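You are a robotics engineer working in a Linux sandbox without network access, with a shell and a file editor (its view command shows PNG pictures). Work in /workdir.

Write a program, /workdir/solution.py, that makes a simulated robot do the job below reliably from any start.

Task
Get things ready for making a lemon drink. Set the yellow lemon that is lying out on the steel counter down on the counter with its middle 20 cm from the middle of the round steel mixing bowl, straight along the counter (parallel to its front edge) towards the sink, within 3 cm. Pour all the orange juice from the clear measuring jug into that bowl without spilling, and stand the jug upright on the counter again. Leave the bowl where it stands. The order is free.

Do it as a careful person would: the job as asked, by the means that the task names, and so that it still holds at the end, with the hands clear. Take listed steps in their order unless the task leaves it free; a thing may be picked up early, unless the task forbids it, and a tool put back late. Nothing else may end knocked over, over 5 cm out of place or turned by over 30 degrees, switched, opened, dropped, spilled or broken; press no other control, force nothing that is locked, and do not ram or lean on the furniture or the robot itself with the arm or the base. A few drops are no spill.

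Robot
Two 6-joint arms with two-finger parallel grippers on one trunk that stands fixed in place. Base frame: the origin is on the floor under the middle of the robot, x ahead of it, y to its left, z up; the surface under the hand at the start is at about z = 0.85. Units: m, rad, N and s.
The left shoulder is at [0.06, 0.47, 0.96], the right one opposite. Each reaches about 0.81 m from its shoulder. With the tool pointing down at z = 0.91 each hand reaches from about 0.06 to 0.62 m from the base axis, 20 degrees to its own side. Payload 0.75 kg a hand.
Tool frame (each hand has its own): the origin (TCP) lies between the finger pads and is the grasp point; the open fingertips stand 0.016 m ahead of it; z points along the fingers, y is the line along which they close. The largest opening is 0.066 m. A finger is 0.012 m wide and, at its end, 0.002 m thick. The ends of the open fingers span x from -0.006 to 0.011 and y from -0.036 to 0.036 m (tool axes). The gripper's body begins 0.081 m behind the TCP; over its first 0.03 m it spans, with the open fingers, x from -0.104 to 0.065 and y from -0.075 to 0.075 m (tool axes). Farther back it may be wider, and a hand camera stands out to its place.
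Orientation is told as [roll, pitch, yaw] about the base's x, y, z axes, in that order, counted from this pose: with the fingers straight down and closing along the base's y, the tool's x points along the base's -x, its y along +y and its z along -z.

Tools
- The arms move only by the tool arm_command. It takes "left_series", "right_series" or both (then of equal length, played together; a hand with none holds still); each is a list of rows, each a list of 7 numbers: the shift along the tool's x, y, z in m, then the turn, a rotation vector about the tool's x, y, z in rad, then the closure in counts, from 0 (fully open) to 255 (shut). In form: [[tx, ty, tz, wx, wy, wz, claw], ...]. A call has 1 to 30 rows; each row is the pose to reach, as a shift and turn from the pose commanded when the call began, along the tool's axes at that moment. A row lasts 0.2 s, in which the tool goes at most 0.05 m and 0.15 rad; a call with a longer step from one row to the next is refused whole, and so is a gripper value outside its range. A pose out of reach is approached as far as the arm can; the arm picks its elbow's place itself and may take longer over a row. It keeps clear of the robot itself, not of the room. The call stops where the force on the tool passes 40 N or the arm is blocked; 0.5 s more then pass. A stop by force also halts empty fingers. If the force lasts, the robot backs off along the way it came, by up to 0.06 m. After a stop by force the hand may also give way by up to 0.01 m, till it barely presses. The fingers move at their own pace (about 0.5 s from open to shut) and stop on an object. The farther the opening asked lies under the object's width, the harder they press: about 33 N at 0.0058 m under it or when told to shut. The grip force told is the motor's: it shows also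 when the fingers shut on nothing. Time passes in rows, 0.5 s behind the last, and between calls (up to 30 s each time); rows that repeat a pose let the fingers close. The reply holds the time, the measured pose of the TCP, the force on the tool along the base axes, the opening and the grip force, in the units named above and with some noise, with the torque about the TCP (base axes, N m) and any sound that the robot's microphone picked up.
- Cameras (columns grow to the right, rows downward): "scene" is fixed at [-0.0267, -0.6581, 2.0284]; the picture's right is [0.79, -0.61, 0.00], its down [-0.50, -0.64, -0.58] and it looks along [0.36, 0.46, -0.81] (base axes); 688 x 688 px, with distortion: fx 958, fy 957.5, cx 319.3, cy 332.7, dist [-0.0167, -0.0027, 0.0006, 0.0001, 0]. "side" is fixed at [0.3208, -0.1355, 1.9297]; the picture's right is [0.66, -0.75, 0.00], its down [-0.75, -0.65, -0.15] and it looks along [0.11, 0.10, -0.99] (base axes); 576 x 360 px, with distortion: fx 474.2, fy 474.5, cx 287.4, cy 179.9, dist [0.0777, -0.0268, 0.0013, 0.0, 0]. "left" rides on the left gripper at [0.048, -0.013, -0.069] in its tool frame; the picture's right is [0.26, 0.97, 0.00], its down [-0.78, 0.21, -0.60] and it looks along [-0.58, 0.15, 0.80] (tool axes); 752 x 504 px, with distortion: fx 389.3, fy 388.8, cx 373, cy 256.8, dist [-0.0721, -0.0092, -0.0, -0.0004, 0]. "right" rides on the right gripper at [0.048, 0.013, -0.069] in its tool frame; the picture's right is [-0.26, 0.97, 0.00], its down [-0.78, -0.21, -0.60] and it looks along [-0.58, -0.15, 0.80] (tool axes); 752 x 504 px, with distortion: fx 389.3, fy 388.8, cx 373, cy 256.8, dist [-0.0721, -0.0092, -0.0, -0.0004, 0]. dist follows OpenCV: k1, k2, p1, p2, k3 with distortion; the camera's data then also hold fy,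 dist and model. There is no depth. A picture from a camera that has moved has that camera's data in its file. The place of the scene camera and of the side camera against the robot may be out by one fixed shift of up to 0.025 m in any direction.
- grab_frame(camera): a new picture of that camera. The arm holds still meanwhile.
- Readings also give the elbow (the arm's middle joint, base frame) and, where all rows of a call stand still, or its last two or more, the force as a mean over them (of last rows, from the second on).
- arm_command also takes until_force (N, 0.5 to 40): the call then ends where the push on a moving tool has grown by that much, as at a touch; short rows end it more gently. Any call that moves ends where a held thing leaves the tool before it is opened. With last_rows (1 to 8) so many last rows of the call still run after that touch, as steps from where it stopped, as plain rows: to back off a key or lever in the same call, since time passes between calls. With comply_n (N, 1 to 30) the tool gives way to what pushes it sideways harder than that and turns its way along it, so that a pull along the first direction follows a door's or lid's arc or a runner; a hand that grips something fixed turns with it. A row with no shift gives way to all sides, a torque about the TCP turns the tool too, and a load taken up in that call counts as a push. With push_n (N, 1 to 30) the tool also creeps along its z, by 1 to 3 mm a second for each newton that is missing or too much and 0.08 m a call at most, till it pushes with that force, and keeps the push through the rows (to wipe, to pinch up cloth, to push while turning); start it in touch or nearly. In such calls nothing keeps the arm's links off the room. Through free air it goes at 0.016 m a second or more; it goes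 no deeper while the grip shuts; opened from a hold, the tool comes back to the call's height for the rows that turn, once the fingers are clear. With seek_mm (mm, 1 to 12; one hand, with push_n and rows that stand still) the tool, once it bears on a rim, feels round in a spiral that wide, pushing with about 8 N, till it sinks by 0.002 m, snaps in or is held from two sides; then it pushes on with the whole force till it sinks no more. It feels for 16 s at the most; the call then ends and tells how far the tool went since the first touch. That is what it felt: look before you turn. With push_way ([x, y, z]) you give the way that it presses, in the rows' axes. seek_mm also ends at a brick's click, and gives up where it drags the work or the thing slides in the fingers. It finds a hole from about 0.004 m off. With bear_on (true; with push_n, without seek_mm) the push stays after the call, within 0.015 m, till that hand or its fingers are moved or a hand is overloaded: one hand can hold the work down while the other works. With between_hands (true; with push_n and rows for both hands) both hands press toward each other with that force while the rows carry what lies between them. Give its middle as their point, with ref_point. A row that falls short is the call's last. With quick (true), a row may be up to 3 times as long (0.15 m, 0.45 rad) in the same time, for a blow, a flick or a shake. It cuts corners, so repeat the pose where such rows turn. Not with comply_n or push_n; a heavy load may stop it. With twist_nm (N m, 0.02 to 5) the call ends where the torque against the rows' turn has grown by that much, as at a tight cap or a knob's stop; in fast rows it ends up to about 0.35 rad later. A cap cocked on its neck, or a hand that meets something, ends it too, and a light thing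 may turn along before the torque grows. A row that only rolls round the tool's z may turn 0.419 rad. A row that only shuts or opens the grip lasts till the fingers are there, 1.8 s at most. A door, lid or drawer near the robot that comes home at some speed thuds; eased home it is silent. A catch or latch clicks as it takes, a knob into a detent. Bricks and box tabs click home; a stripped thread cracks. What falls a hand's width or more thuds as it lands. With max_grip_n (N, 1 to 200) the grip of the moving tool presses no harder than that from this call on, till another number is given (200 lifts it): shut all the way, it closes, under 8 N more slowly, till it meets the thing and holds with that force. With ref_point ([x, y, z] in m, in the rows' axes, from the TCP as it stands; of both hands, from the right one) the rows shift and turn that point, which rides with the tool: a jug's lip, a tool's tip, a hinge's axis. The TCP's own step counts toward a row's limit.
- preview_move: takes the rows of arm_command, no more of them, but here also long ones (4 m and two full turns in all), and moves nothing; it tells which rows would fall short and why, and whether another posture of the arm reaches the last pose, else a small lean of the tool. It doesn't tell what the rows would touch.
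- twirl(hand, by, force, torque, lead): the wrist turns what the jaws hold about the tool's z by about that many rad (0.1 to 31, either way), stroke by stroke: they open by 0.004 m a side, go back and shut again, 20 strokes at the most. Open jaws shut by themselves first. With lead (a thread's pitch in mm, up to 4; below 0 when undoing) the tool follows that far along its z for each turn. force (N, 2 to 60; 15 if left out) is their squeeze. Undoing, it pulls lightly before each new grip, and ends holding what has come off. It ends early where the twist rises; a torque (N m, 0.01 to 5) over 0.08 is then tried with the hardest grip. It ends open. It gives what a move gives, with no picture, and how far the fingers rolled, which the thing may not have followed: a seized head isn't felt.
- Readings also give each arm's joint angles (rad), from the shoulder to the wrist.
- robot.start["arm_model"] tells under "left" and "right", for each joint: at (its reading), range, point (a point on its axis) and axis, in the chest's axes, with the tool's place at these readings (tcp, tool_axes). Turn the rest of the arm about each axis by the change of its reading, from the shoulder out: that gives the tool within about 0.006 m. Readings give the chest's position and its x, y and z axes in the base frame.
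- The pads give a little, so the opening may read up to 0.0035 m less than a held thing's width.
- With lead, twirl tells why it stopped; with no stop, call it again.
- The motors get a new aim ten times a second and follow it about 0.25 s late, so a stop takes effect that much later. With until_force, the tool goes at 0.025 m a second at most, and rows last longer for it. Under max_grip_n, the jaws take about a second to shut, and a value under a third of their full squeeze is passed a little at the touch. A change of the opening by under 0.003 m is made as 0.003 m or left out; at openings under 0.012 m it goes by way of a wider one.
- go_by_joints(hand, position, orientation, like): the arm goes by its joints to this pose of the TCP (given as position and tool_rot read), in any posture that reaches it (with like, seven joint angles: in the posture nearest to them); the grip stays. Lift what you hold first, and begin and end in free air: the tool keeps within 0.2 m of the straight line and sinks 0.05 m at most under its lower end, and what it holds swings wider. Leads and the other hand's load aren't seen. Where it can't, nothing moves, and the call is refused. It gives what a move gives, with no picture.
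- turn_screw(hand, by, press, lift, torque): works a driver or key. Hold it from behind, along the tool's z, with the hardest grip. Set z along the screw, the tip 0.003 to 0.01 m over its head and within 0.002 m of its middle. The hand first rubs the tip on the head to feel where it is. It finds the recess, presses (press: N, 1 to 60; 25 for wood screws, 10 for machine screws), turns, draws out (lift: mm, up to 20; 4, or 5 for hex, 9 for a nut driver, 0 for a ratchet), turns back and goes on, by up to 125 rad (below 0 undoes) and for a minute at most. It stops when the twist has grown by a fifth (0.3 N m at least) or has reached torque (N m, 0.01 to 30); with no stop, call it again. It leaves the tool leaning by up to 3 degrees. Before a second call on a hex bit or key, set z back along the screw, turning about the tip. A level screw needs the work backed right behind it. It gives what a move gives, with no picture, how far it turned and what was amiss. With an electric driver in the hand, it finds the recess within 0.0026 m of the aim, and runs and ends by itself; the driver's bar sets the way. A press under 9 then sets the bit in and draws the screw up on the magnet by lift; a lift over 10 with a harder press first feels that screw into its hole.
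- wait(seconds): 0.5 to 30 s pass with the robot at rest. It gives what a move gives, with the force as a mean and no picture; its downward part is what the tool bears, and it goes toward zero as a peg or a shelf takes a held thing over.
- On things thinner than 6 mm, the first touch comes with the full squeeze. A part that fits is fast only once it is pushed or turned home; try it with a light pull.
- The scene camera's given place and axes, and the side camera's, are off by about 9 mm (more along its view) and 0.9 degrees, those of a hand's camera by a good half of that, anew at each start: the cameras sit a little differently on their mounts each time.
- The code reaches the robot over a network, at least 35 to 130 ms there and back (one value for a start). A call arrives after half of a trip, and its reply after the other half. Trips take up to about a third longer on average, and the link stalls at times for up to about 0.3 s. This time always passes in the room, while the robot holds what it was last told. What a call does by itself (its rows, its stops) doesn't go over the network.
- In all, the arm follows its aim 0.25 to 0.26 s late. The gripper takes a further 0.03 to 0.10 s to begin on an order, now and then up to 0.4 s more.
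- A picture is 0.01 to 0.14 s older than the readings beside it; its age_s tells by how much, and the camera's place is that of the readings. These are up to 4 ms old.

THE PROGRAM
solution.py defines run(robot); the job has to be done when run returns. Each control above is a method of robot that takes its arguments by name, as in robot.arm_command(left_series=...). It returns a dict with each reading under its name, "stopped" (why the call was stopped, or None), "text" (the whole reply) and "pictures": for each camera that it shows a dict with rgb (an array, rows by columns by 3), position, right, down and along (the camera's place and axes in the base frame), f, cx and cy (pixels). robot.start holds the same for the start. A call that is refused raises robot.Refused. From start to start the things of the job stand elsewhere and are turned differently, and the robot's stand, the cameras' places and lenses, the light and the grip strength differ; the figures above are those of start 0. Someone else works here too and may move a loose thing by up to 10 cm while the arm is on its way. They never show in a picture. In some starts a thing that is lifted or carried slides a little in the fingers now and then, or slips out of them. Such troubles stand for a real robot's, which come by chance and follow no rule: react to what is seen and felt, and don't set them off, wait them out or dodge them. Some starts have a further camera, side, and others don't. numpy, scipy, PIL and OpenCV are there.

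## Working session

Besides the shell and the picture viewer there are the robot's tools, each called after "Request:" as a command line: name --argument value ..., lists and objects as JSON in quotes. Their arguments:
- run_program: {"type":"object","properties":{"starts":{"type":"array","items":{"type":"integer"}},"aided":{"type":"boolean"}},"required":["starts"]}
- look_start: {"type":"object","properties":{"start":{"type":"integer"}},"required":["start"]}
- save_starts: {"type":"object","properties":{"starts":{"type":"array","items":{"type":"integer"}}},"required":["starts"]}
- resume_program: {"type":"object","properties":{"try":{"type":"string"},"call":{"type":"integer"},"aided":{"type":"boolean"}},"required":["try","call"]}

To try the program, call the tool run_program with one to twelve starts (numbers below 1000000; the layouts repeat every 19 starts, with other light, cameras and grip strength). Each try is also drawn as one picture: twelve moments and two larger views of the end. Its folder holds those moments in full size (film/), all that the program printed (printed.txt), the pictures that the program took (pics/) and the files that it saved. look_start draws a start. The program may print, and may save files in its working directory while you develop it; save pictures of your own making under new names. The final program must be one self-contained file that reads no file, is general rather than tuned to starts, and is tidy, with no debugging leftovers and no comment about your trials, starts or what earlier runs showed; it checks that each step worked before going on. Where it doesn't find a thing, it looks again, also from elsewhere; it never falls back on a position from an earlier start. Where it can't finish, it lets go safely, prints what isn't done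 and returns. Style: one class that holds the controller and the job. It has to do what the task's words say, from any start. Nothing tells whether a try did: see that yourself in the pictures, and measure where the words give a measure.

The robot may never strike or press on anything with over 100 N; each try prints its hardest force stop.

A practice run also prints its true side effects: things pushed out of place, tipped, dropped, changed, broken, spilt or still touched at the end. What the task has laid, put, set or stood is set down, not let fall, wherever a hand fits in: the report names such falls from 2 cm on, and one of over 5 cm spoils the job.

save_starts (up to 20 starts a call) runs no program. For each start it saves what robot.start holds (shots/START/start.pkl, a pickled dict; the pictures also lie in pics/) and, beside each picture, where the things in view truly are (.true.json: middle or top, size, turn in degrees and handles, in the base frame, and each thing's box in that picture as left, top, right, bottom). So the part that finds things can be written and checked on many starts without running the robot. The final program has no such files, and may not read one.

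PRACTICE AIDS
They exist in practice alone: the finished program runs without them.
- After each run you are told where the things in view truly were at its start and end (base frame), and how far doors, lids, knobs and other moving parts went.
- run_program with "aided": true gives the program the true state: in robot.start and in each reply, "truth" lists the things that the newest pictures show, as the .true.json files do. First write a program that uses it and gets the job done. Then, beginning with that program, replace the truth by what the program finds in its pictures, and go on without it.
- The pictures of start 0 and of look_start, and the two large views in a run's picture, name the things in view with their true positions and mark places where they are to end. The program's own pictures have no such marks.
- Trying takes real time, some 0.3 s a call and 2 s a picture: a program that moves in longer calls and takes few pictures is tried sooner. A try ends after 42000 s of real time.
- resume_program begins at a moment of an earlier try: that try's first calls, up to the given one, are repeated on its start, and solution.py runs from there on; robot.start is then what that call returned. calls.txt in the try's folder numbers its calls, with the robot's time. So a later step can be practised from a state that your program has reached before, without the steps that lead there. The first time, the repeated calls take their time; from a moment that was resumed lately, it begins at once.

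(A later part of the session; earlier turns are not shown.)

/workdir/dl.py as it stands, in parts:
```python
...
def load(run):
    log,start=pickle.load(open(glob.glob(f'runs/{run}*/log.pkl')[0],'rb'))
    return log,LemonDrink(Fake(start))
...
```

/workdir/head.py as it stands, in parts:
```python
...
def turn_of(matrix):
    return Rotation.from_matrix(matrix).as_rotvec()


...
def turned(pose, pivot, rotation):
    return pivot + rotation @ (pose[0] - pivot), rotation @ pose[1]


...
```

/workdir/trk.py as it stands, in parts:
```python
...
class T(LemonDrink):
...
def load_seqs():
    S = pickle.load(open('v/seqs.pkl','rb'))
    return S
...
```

```bash
cd /workdir; cat > t22.py <<'EOF'
from trk import *
c=T();S=load_seqs();A={**pickle.load(open('v/cands0.pkl','rb')),**pickle.load(open('v/cands1.pkl','rb'))};G={}
for n,s in enumerate(S):
    pt,res=A[n];V=s['views']
    H=lambda p,k:p[0]+p[1]@pt-(V[k]['true'][0]+V[k]['true'][1]@pt-V[0]['true'][0]-V[0]['true'][1]@pt)
    chains=[(r,[i]) for i,(r,p) in enumerate(res[0])]
    for k in (1,2,3):
        new=[]
        for j,(r,p) in enumerate(res[k]):
            new.append(max((sc+r-.01*np.sum((H(p,k)-H(res[k-1][ch[-1]][1],k-1))**2)/.005**2-.005*np.sum(turn_of(p[1]@res[k-1][ch[-1]][1][1].T)**2)/.03**2,ch+[j]) for sc,ch in chains))
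        chains=new
    sc,ch=max(chains);G[n]=(pt,[res[k][ch[k]][1] for k in range(4)])
    ax=V[3]['toolaxes'];f=lambda d:np.round(ax.T@d*1000).astype(int).tolist()
    g=G[n][1];exp=turned(s['jug'],V[0]['tool'],s['twist'].T)
    print(n,s['run'],'rim' if s['rim'] else '','rates',[round(res[k][ch[k]][0],2) for k in range(4)],'gap to top',[round(max(r for r,_ in res[k])-res[k][ch[k]][0],2) for k in range(4)],'\n     first',f(H(g[0],0)-H(exp,0)),'drift',[f(H(g[k],k)-H(g[k-1],k-1)) for k in(1,2,3)],'old err',[f(H(V[k]['old'],k)-H(g[k],k)) for k in range(3)])
pickle.dump(G,open('v/gt.pkl','wb'))
EOF
python3 t22.py
```

```text
0 012_start29  rates [0.11, 0.09, 0.1, 0.1] gap to top [0.0, 0.0, 0.0, 0.0] 
     first [-2, 8, -1] drift [[-4, -3, -2], [-2, -3, 1], [0, -2, 1]] old err [[5, 0, -5], [-3, 0, 1], [-3, -1, 2]]
1 012_start32 rim rates [0.26, 0.19, 0.18, 0.17] gap to top [0.0, 0.0, 0.0, 0.0] 
     first [-7, -2, 1] drift [[0, 0, 1], [0, 0, 0], [2, 0, 1]] old err [[-1, 0, 0], [0, -4, 1], [-3, -1, 0]]
2 012_start32  rates [0.11, 0.08, 0.1, 0.1] gap to top [0.01, 0.0, 0.0, 0.0] 
     first [9, 1, -5] drift [[5, 4, 3], [0, 2, 3], [-1, 0, 2]] old err [[-1, 0, 1], [0, 0, 3], [-1, 0, 0]]
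3 012_start33  rates [0.25, 0.16, 0.17, 0.16] gap to top [0.0, 0.0, 0.0, 0.0] 
     first [-9, 7, 6] drift [[-3, 8, 0], [-1, 0, 0], [1, 3, 0]] old err [[0, 0, 4], [0, 0, 0], [-1, 0, 1]]
4 012_start33  rates [0.19, 0.2, 0.12, 0.12] gap to top [0.0, 0.0, 0.03, 0.0] 
     first [-3, 24, -2] drift [[8, 2, 0], [6, 1, -4], [0, 1, 0]] old err [[15, -33, 8], [3, -8, 16], [4, 0, -4]]
5 012_start38  rates [0.11, 0.09, 0.09, 0.11] gap to top [0.0, 0.0, 0.01, 0.0] 
     first [3, -4, -2] drift [[-1, 0, 1], [1, 0, -2], [2, 0, 0]] old err [[4, 0, -4], [-3, 0, -1], [1, 0, 1]]
6 014_start33 rim rates [0.27, 0.17, 0.17, 0.17] gap to top [0.02, 0.04, 0.0, 0.0] 
     first [-9, -11, 2] drift [[7, -3, 1], [2, 0, -1], [3, -1, 2]] old err [[-3, 1, 12], [-1, -1, 2], [0, 0, 1]]
7 014_start33  rates [0.2, 0.17, 0.15, 0.14] gap to top [0.0, 0.0, 0.0, 0.0] 
     first [-5, 22, 2] drift [[4, 0, 1], [3, -1, -3], [1, 0, 0]] old err [[-1, 0, 1], [0, 0, 1], [-1, 0, 2]]
8 014_start51 rim rates [0.26, 0.23, 0.27, 0.21] gap to top [0.0, 0.0, 0.0, 0.0] 
     first [-6, -1, -2] drift [[1, 0, 1], [6, -2, 2], [-2, 2, -1]] old err [[0, 0, 0], [-1, 0, 0], [-2, -1, 0]]
9 014_start51  rates [0.16, 0.11, 0.1, 0.11] gap to top [0.02, 0.0, 0.0, 0.0] 
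     first [7, 8, -1] drift [[4, -1, 1], [1, -1, 1], [2, 0, 0]] old err [[1, 0, -1], [-1, 0, 0], [0, 0, 0]]
10 014_start52 rim rates [0.22, 0.17, 0.15, 0.14] gap to top [0.04, 0.05, 0.0, 0.0] 
     first [-10, -13, 4] drift [[8, -4, 1], [6, -1, 0], [2, 0, 0]] old err [[-2, 1, 10], [-7, 1, 23], [-11, -2, 15]]
11 014_start52  rates [0.18, 0.13, 0.12, 0.12] gap to top [0.0, 0.0, 0.0, 0.0] 
     first [2, 16, -2] drift [[4, -2, 1], [3, -1, -1], [2, -1, -1]] old err [[1, 0, -1], [-1, 0, 1], [1, 0, 0]]
12 015_start39  rates [0.19, 0.15, 0.13, 0.13] gap to top [0.0, 0.0, 0.0, 0.0] 
     first [2, 6, -4] drift [[1, -1, 2], [1, -1, 0], [3, -1, -1]] old err [[1, 0, -1], [1, 0, -1], [1, 0, -1]]
13 015_start40  rates [0.18, 0.14, 0.14, 0.13] gap to top [0.0, 0.0, 0.0, 0.01] 
     first [1, 7, 1] drift [[0, -1, -1], [1, 0, -1], [1, 0, -2]] old err [[-1, 0, -1], [3, 1, -3], [2, 0, -2]]
14 015_start42  rates [0.18, 0.15, 0.14, 0.14] gap to top [0.0, 0.0, 0.0, 0.0] 
     first [0, 4, -1] drift [[6, -2, -4], [3, -2, 1], [0, -1, 0]] old err [[0, 0, -1], [-4, -1, 3], [-8, -1, 3]]
15 015_start44  rates [0.14, 0.1, 0.11, 0.1] gap to top [0.0, 0.0, 0.0, 0.0] 
     first [-1, -4, 6] drift [[-1, 2, -2], [-3, 0, 1], [-1, 1, 0]] old err [[1, 1, -2], [1, 0, -1], [2, 0, -2]]
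16 015_start46  rates [0.13, 0.12, 0.11, 0.12] gap to top [0.0, 0.0, 0.0, 0.0] 
     first [2, 1, 1] drift [[-2, -1, 2], [0, -1, 0], [1, 0, 1]] old err [[3, 0, -3], [0, 0, 0], [0, 0, -1]]
17 015_start49  rates [0.18, 0.11, 0.11, 0.1] gap to top [0.0, 0.0, 0.0, 0.0] 
     first [2, -1, -2] drift [[1, 0, 1], [0, 0, 1], [-1, 0, 1]] old err [[-1, 0, 2], [3, 0, -2], [-5, 0, -3]]
18 015_start53  rates [0.18, 0.16, 0.15, 0.15] gap to top [0.0, 0.0, 0.0, 0.0] 
     first [5, -6, 2] drift [[0, 2, 2], [0, 1, 0], [1, 0, 0]] old err [[1, 1, -3], [1, 0, -2], [1, 0, -1]]
19 015_start55  rates [0.11, 0.06, 0.06, 0.07] gap to top [0.02, 0.0, 0.0, 0.0] 
     first [6, -3, -6] drift [[2, 0, 0], [2, 1, -1], [2, 0, 0]] old err [[-10, -2, 15], [-15, -4, 21], [-2, -1, 3]]
20 015_start56  rates [0.21, 0.12, 0.12, 0.13] gap to top [0.0, 0.0, 0.0, 0.0] 
     first [-10, -7, 5] drift [[-2, 5, -1], [-3, 2, 1], [-1, 1, 0]] old err [[-1, -1, 0], [-1, 0, 8], [-1, 0, 0]]
21 015_start57  rates [0.1, 0.08, 0.1, 0.11] gap to top [0.0, 0.01, 0.0, 0.0] 
     first [1, -4, -3] drift [[0, 0, -1], [1, -1, 1], [0, 0, 1]] old err [[0, 0, 1], [3, 0, -2], [3, 0, -2]]
22 016_start39  rates [0.22, 0.14, 0.13, 0.13] gap to top [0.0, 0.01, 0.0, 0.0] 
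     first [2, 6, -4] drift [[2, -1, 2], [1, -1, 0], [2, -1, -1]] old err [[1, 0, -2], [1, 0, -1], [0, 0, 0]]
23 016_start56  rates [0.17, 0.1, 0.1, 0.1] gap to top [0.0, 0.01, 0.0, 0.0] 
     first [-10, -9, 2] drift [[-2, 6, 1], [-4, 3, 2], [-3, 0, 1]] old err [[-2, -1, 4], [-6, -11, 19], [-1, 0, 0]]
24 017_start39  rates [0.18, 0.15, 0.13, 0.12] gap to top [0.0, 0.0, 0.0, 0.01] 
     first [2, 6, -2] drift [[1, -1, 0], [2, -1, 0], [0, -1, 0]] old err [[1, 0, -2], [2, 0, -2], [1, 0, -1]]
```

```bash
cd /workdir && ls && wc -l head.py arm.py vision.py plan.py job.py && cat head.py arm.py
```

```text
__pycache__
a.txt
arm.py
b.txt
bak
brief.py
build.sh
d1.py
dev.py
dl.py
e1.py
e2.py
e3.py
ed.py
explib.py
fh.py
fing.py
fing2.py
fit0.py
head.py
job.py
lg.py
mont.py
p1.py
p2.py
p3.py
pics
plan.py
plan0.py
plan1.py
runs
seqs.py
shots
sm.sh
solution.py
start0
t1.py
t10.py
t11.py
t12.py
t13.py
t14.py
t15.py
t16.py
t17.py
t18.py
t19.py
t2.py
t20.py
t21.py
t22.py
t3.py
t3b.py
t4.py
t5.py
t6.py
t7.py
t8.py
t9.py
tp.py
tp2.py
trk.py
tv.py
v
vision.py
x1.py
x2.py
xa.py
zoom.py
  182 head.py
  256 arm.py
  349 vision.py
  172 plan.py
  298 job.py
 1257 total
"""Pour the orange juice into the mixing bowl and lay the lemon 20 cm beside it.

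The right arm does the work. Things are found by fitting the outlines of their
shapes to the pictures: coarsely in the fixed cameras, closely in the hand's.
A pose is a pair of a place and a matrix whose columns are its axes.
"""
import itertools

import cv2
import numpy as np
from scipy.spatial.transform import Rotation

UP = np.array([0.0, 0.0, 1.0])
FLAT = np.array([1.0, 1.0, 0.0])
SHIFT_X, SHIFT_Y, SHIFT_Z, TURN_X, TURN_Y, TURN_Z = np.eye(6)

# The counter runs along y. Small things may lie anywhere on it, tall ones stand along its back.
COUNTER_Z = 0.85
TO_SINK = np.array([0.0, -1.0, 0.0])
WORK_AREA = ((0.22, 0.72), (-0.62, 0.40))
STANDING_ROOM = ((0.39, 0.45), (-0.44, 0.0))
LOW_CLUTTER, HIGH_CLUTTER, CLUTTER_X = 0.04, 0.28, 0.68

BOWL_RADIUS, BOWL_HEIGHT = 0.129, 0.125
LEMON_HALF_LENGTH, LEMON_RADIUS = 0.040, 0.0287
LEMON_GAP, LEMON_TOLERANCE = 0.20, 0.03

# The jug's frame lies in the middle of its foot, with x towards the handle.
JUG_HEIGHT, JUG_FOOT_RADIUS, JUG_RIM_RADIUS = 0.145, 0.050, 0.060
JUG_LIP = np.array([-0.071, 0.0, 0.1448])
JUG_POINTS = np.array([(radius * np.cos(angle), radius * np.sin(angle), height)
                       for radius, height in ((JUG_FOOT_RADIUS, 0.0), (-JUG_LIP[0], JUG_HEIGHT))
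                       for angle in np.linspace(0, 2 * np.pi, 12, endpoint=False)])
HANDLE_X, HANDLE_TOP, HANDLE_END, HANDLE_BEND = 0.0943, 0.134, 0.034, 0.016
HANDLE_HALF_WIDTH, HANDLE_HALF_THICKNESS = 0.0114, 0.0052
HANDLE_GRIP = np.array([HANDLE_X, 0.0, 0.095])

TOOL_DOWN = np.diag([-1.0, 1.0, -1.0])
UPPER_ARM, FOREARM, HAND, ELBOW_OFFSET = 0.3058, 0.30, 0.20, 0.196
MAX_SPAN = 0.597
FULL_OPENING = 0.066
# The outline of one open fingertip in the tool's frame.
FINGER = np.array([[0.0111, 0.0416, 0.0004], [0.0074, 0.034, 0.0184],
                   [-0.002, 0.033, 0.0161], [-0.0089, 0.0348, -0.0029]])
# Corners of the hand behind its fingertips: finger roots, rail, what stands out to both sides, wrist.
HAND_POINTS = np.array(
    [(x, y, -0.055) for x in (-0.025, 0.025) for y in (-0.06, 0.06)]
    + [(x, y, z) for x in (-0.035, 0.035) for y in (-0.075, 0.0, 0.075) for z in (-0.081, -0.125)]
    + [(-0.11, y, z) for y in (-0.03, 0.03) for z in (-0.081, -0.135)]
    + [(0.062, y, z) for y in (0.0, 0.026) for z in (-0.065, -0.095)]
    + [(x, y, z) for x in (-0.035, 0.035) for y in (-0.035, 0.035) for z in (-0.17, -0.22)])
WHOLE_HAND = np.vstack([HAND_POINTS, FINGER, FINGER * [1, -1, 1]])

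# What the opening reads with each thing between the fingers.
HANDLE_WIDTHS, RIM_WIDTHS, LEMON_WIDTHS = (0.006, 0.014), (0.0015, 0.008), (0.045, 0.0645)
EMPTY_WIDTH = 0.001
JUG_STANDOFF, JUG_OPENING, GRIP_DEPTH = 0.10, 0.027, 0.003
SET_DOWN_PUSH = 0.012
POUR_GAP, FULL_TILT = 0.035, 116
LEMON_LIFT, LEMON_SQUEEZE = 0.035, 15
ROUNDS = 8


def turn(vector):
    return Rotation.from_rotvec(vector).as_matrix()


def turn_of(matrix):
    return Rotation.from_matrix(matrix).as_rotvec()


def about_y(angle):
    c, s = np.cos(angle), np.sin(angle)
    return np.array([[c, 0.0, s], [0.0, 1.0, 0.0], [-s, 0.0, c]])


def about_z(angle):
    c, s = np.cos(angle), np.sin(angle)
    return np.array([[c, -s, 0.0], [s, c, 0.0], [0.0, 0.0, 1.0]])


def unit(vector):
    return vector / (np.linalg.norm(vector, axis=-1, keepdims=True) + 1e-12)


def heading(vector):
    return float(np.arctan2(vector[1], vector[0]))


def towards(angle):
    return np.array([np.cos(angle), np.sin(angle), 0.0])


def apart(a, b):
    return float(np.linalg.norm((a - b)[:2]))


def inside(place, area):
    return all(low <= value <= high for value, (low, high) in zip(place, area))


def raised(pose, lift):
    return pose[0] + lift * UP, pose[1]


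def drawn_back(pose, distance):
    return pose[0] - distance * pose[1][:, 2], pose[1]


def turned(pose, pivot, rotation):
    return pivot + rotation @ (pose[0] - pivot), rotation @ pose[1]


def tool_for(thing, hold):
    """The tool's pose that puts a held thing in a pose; hold is the thing's pose in the tool's frame."""
    axes = thing[1] @ hold[1].T
    return thing[0] - axes @ hold[0], axes


def tightness(gap):
    return np.inf if gap < 0.01 else 4 * max(1 - gap / 0.04, 0.0) ** 2


def cheapest(options):
    """Of (cost, plan) pairs the one that costs least; its plan is None if none is possible."""
    cost, plan = min(options, key=lambda option: option[0], default=(np.inf, None))
    return cost, plan if np.isfinite(cost) else None


def ranked(options):
    return sorted((option for option in options if np.isfinite(option[0])), key=lambda option: option[0])


def steps(reach, step):
    return np.linspace(-reach, reach, 2 * int(round(reach / step)) + 1)


def grid(*ranges):
    """Moves (three shifts, three turns) from one (way, values) pair for each dimension."""
    ways = np.array([way for way, _ in ranges], float)
    return np.array(list(itertools.product(*(values for _, values in ranges)))) @ ways


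def ring(radius, height, angles):
    return np.stack([radius * np.cos(angles), radius * np.sin(angles), height + 0 * angles], -1)


def pieces(points):
    return np.stack([points[:-1], points[1:]], 1)


def line(start, end, count):
    return pieces(np.linspace(start, end, count + 1))


class LemonDrink:
    """The arm's controller, its eyes and the job. A step that fails raises RuntimeError."""

    def __init__(self, robot):
        self.robot = robot
        self.state = robot.start
        model, pictures = robot.start["arm_model"]["right"], robot.start["pictures"]
        self.shoulder = np.array(robot.start["chest position"]) + model["point"][1]
        self.limits = np.delete(model["range"], 2, 0)
        self.aim = place, axes = self.pose()
        self.opening = self.release = FULL_OPENING
        self.taken_at = None  # Where the hand took what it holds.
        self.adrift = False

        picture = pictures["right"]
        self.camera_axes = np.array([picture["right"], picture["down"], picture["along"]]) @ axes
        self.given_mount = self.mount = axes.T @ (picture["position"] - place)
        self.mount_rate = 0.3

        # For each fixed camera: where it last saw things, and how far that is from where the hand finds them.
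        self.shifts = {name: np.zeros(3) for name in ("scene", "side") if name in pictures}
        self.seen_bowl, self.seen_lemon = {}, {}
        self.bowl = self.jug = self.lemon = None
        self.bowl_checked = self.jug_awkward = False
        self.level = 0.0
        self.poured = False
        self.lemon_miss = np.inf

    # ----------------------------------------------------------- kinematics

    def pose(self):
        axes = Rotation.from_euler("xyz", self.state["right_tool_rot"]).as_matrix() @ TOOL_DOWN
        return np.array(self.state["right_position"]), axes

    def is_at(self, pose, distance, angle):
        place, axes = self.pose()
        return np.linalg.norm(place - pose[0]) < distance and np.linalg.norm(turn_of(axes @ pose[1].T)) < angle

    @staticmethod
    def pointing(bearing, dip):
        """Tool axes that point along a bearing and dip below level; the fingers close level."""
        return about_z(bearing) @ about_y(np.pi / 2 + dip)

    def wrist(self, pose):
        return pose[0] - HAND * pose[1][:, 2] - self.shoulder

    def forward(self, joints):
        waist, shoulder, elbow, twist, bend, roll = joints
        upper = about_z(waist) @ about_y(shoulder + ELBOW_OFFSET)
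        fore = about_z(waist) @ about_y(shoulder + elbow)
        axes = fore @ about_z(twist) @ about_y(bend) @ about_z(roll)
        return self.shoulder + UPPER_ARM * upper[:, 2] + FOREARM * fore[:, 2] + HAND * axes[:, 2], axes

    def inverse(self, pose):
        """Joint angles with the elbow up, for the pose or the nearest one in reach."""
        wrist = self.wrist(pose)
        span = min(max(np.linalg.norm(wrist), 0.02), UPPER_ARM + FOREARM - 1e-6)
        lean = np.arctan2(np.hypot(wrist[0], wrist[1]), wrist[2])
        upper = lean - np.arccos((UPPER_ARM ** 2 + span ** 2 - FOREARM ** 2) / (2 * UPPER_ARM * span))
        fore = lean + np.arccos((FOREARM ** 2 + span ** 2 - UPPER_ARM ** 2) / (2 * FOREARM * span))
        rest = (about_z(heading(wrist)) @ about_y(fore)).T @ pose[1]
        return np.array([heading(wrist), upper - ELBOW_OFFSET, fore - upper + ELBOW_OFFSET,
                         heading(rest[:, 2]), np.arctan2(np.hypot(rest[0, 2], rest[1, 2]), rest[2, 2]),
                         np.arctan2(rest[2, 1], -rest[2, 0])])

    def joints(self):
        return np.delete(self.state["right_joint angles"], 2)

    def flipped(self):
        """Whether the wrist, in passing straight, has come to bend the other way."""
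        return np.abs(self.joints() - self.inverse(self.aim)).max() > 0.8

    def strain(self, poses):
        """How awkward a path is for the joints: 0 is easy, infinity is impossible."""
        wrists = np.array([self.wrist(pose) for pose in poses])
        slack = MAX_SPAN - np.linalg.norm(wrists, axis=1).max()
        if slack < 0:
            return np.inf
        joints = np.array([self.inverse(pose) for pose in poses])
        spare = np.minimum(joints - self.limits[:, 0], self.limits[:, 1] - joints)
        # The straighter the wrist, the less the hand has to turn to drive its twist or roll into a stop.
        wrist_room = joints[:, 4] * np.sin(np.minimum(spare[:, [3, 5]].min(1), np.pi / 2))
        margins = np.array([
            slack / 0.025,
            (np.linalg.norm(wrists[:, :2], axis=1).min() - 0.07) / 0.08,
            (spare.min() - 0.1) / 0.2,
            (wrist_room.min() - 0.11) / 0.2,
            (1.5 - np.abs(np.diff(joints, axis=0)).max(initial=0.0)) / 0.5])
        return np.inf if margins.min() < 0 else float((np.maximum(1 - margins, 0) ** 2).sum())

    def clearance(self, poses, ignore=None, floor=LOW_CLUTTER, body=HAND_POINTS):
        """The least gap between the hand, or another body, and the counter or what stands on it."""
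        points = np.vstack([body @ axes.T + place for place, axes in poses])
        gaps = [points[:, 2] - COUNTER_Z - floor,
                np.maximum(CLUTTER_X - points[:, 0], points[:, 2] - COUNTER_Z - HIGH_CLUTTER)]
        posts = []
        if self.bowl is not None:
            posts.append((self.bowl, BOWL_RADIUS, BOWL_HEIGHT))
        if self.lemon is not None and ignore != "lemon":
            posts.append((self.lemon[0], LEMON_HALF_LENGTH, 2 * LEMON_RADIUS))
        if self.jug is not None and ignore != "jug":
            place, axes = self.jug
            posts += [(place + x * axes[:, 0], radius, JUG_HEIGHT)
                      for x, radius in ((0.0, JUG_RIM_RADIUS), (-0.05, 0.024), (0.08, 0.022))]
        for place, radius, height in posts:
            beside = np.linalg.norm((points - place)[:, :2], axis=1) - radius
            above = points[:, 2] - COUNTER_Z - height
            gaps.append(np.where((beside > 0) & (above > 0), np.hypot(beside, above),
                                 np.maximum(beside, above)))
        return float(min(gap.min() for gap in gaps))

    def cost(self, poses, ignore=None, floor=LOW_CLUTTER):
        return self.strain(poses) + tightness(self.clearance(poses, ignore, floor))

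    # --------------------------------------------------------------- moving

    @staticmethod
    def between(start, end, step=0.03, swing=0.1):
        """Poses on the straight way from one pose to another, without the first."""
        shift, spin = end[0] - start[0], turn_of(end[1] @ start[1].T)
        count = int(max(np.linalg.norm(shift) / step, np.linalg.norm(spin) / swing)) + 1
        return [(start[0] + shift * i / count, turn(spin * i / count) @ start[1])
                for i in range(1, count + 1)]

    def swung(self, start, end):
        """Poses that turn about the vertical, the wrist on an arc round the shoulder."""
        arcs, leans = [], []
        for pose in (start, end):
            wrist = self.wrist(pose)
            aside = heading(about_z(-heading(wrist) - np.pi / 2) @ pose[1][:, 1])
            arcs.append([np.linalg.norm(wrist[:2]), wrist[2], heading(wrist), aside])
            leans.append(about_z(-heading(wrist) - aside) @ pose[1])
        change, spin = np.subtract(arcs[1], arcs[0]), turn_of(leans[1] @ leans[0].T)
        count = int(max(np.linalg.norm(end[0] - start[0]) / 0.016, abs(change[2:]).sum() / 0.07)) + 2
        poses = []
        for share in np.linspace(0, 1, count + 1):
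            share -= np.sin(2 * np.pi * share) / (4 * np.pi)
            radius, height, azimuth, aside = arcs[0] + share * change
            axes = about_z(azimuth + aside) @ turn(share * spin) @ leans[0]
            poses.append((self.shoulder + radius * towards(azimuth) + height * UP + HAND * axes[:, 2], axes))
        return poses

    def play(self, poses, **options):
        """Command the poses, one a row. False if the arm was stopped on the way."""
        poses = [pose for a, b in zip([self.aim] + poses, poses) for pose in self.between(a, b, 0.048, 0.145)]
        closure = int(round(255 * (1 - self.opening / FULL_OPENING)))
        for first in range(0, len(poses), 30):
            place, axes = self.aim
            part = poses[first:first + 30]
            rows = [[*(axes.T @ (p - place)).tolist(), *turn_of(axes.T @ a).tolist(), closure]
                    for p, a in part]
            self.state = self.robot.arm_command(right_series=rows, **options)
            followed = not self.state["stopped"] and self.is_at(part[-1], 0.08, 0.35)
            self.aim = part[-1] if followed else self.pose()
            self.adrift |= not followed
            if self.taken_at and self.state["right_gripper_width"] < EMPTY_WIDTH:
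                self.taken_at = None
                raise RuntimeError("what the hand held has slipped out")
            if not followed:
                return False
        return True

    def move(self, poses):
        if not self.play(poses):
            raise RuntimeError(f"the arm did not get there: {self.state['stopped'] or 'it fell short'}")

    def set_opening(self, opening, **options):
        self.opening, self.taken_at = opening, None
        self.play([self.aim] * 3, **options)

    def shut_on(self, name, widths, squeeze):
        self.set_opening(0.0, max_grip_n=squeeze)
        if not widths[0] < self.state["right_gripper_width"] < widths[1]:
            raise RuntimeError(f"the fingers missed the {name}")
        self.taken_at = self.pose()

    def lead(self, pose):
        """The command for a pose, given how far the soft joints now trail their command."""
        place, axes = self.pose()
        shift, spin = self.aim[0] - place, turn_of(self.aim[1] @ axes.T)
        shift *= min(1.0, 0.035 / (np.linalg.norm(shift) + 1e-9))
        spin *= min(1.0, 0.12 / (np.linalg.norm(spin) + 1e-9))
        return pose[0] + shift, turn(spin) @ pose[1]

    def slide(self, pose, within=0.002):
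        """Go straight to a pose, and shift the command until the readings tell that pose."""
        for _ in range(6):
            if self.is_at(pose, within, 10 * within):
                break
            self.move(self.between(self.aim, self.lead(pose), 0.014, 0.05))

    def nearest(self, poses):
        place, axes = self.pose()
        return int(np.argmin([np.linalg.norm(p - place) + 0.1 * np.linalg.norm(a - axes) for p, a in poses]))

    def follow(self, poses, size=16):
        """Take a load to the start of a path and along it, easing the joints' trail into each part."""
        self.slide(poses[0], 0.006)
        if self.flipped() or not self.is_at(poses[0], 0.03, 0.15):
            raise RuntimeError("the arm did not get to the start of its way")
        poses, stops = poses[1:], 0
        while poses:
            part = [self.lead(pose) for pose in poses[:size]]
            error = np.clip(self.aim[0] - (2 * part[0][0] - part[min(1, len(part) - 1)][0]), -0.015, 0.015)
            if self.play([(place + share * error, axes) for (place, axes), share
                          in zip(part, np.linspace(1, 0, len(part) + 1)[1:])]):
                poses = poses[size:]
                continue
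            stops += 1
            if stops > 2:
                raise RuntimeError("the arm is held up on its way")
            poses = poses[self.nearest(poses[:size]):]

    def set_down(self, pose):
        """Lower the load to a pose with a light push on the counter, take the push off, and let go."""
        self.move(self.between(self.aim, raised(pose, 0.025), 0.012))
        place, axes = self.lead(pose)
        self.play(self.between(self.aim, (place * FLAT + (pose[0][2] - SET_DOWN_PUSH) * UP, axes), 0.004))
        self.play([raised(self.aim, self.pose()[0][2] - self.aim[0][2])])
        self.let_go()

    def let_go(self):
        """Open the fingers as far as there is room, and draw them back."""
        self.set_opening(self.release)
        self.play(self.between(self.aim, drawn_back(self.aim, 0.09), 0.015))
        self.release = FULL_OPENING
        self.set_opening(FULL_OPENING)

    def put_back(self):
        """Set the load down where it was taken, coming at the height that it has."""
        self.move(self.swung(self.aim, raised(self.taken_at, self.aim[0][2] - self.taken_at[0][2])))
        self.set_down(self.taken_at)

    def joint_path(self, waypoints):
        poses, last = [self.forward(waypoints[0])], waypoints[0]
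        for a, b in zip(waypoints, waypoints[1:]):
            for joints in np.linspace(a, b, int(np.abs(b - a).max() / 0.02) + 2)[1:]:
                place, axes = self.forward(joints)
                if (np.linalg.norm(place - poses[-1][0]) > 0.025 or np.abs(axes - poses[-1][1]).max() > 0.08
                        or np.abs(joints - last).max() > 0.15):
                    poses.append((place, axes))
                    last = joints
        return poses[1:] + [self.forward(waypoints[-1])]

    def lifted_joints(self, pose, lift):
        """Joints for the pose drawn back along the fingers and lifted, within easy reach."""
        place, axes = raised(drawn_back(pose, 0.3 * lift), lift)
        while np.linalg.norm(self.wrist((place, axes))) > MAX_SPAN - 0.01:
            place = place - 0.01 * unit(self.wrist((place, axes)) * FLAT + 0.1 * UP)
        joints = np.maximum(self.inverse((place, axes)), [-np.inf] * 4 + [0.25, -np.inf])
        return np.clip(joints, self.limits[:, 0] + 0.1, self.limits[:, 1] - 0.1)

    def parking(self, aside=0.0):
        return self.shoulder + [0.22, aside - 0.03, 0.28], self.pointing(2 * aside, 1.4)

    def regain(self):
        """Raise the empty hand with a stiff wrist, and command it anew up there, bent the usual way."""
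        place, axes = pose = self.parking()
        now, parked = self.joints(), self.inverse(pose)
        self.aim = self.forward(now)
        self.move(self.joint_path([now, now - [0, 0.3, 0, 0, 0, 0], np.r_[parked[:3], now[3:]]]))
        self.state = self.robot.go_by_joints(
            hand="right", position=place.tolist(), like=np.insert(parked, 2, 0.0).tolist(),
            orientation=Rotation.from_matrix(axes @ TOOL_DOWN).as_euler("xyz").tolist())
        self.aim, self.adrift = pose, False

    def travel(self, pose):
        """Take the empty hand to a pose by the joints, over the top where the direct way is tight."""
        if self.adrift or self.flipped():
            self.regain()
        ways = []
        for lift in (0.0, 0.06, 0.12, 0.2):
            over = [self.lifted_joints(end, lift) for end in (self.aim, pose) if lift]
            way = self.joint_path([self.inverse(self.aim), *over, self.inverse(pose)])
            ways.append((lift + 20 * self.crowding(way), way))
        self.move(cheapest(ways)[1])

    def crowding(self, way):
        """By how much a way comes nearer to things than it has to; the farther from its ends, the more room it needs."""
        gaps = np.array([self.clearance([pose], floor=0.02, body=WHOLE_HAND) for pose in [self.aim] + way])
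        rows = np.arange(len(gaps))
        wanted = np.minimum(np.minimum(gaps[0] + 0.006 * rows, gaps[-1] + 0.006 * rows[::-1]), 0.08)
        return float((wanted - gaps).max())
```

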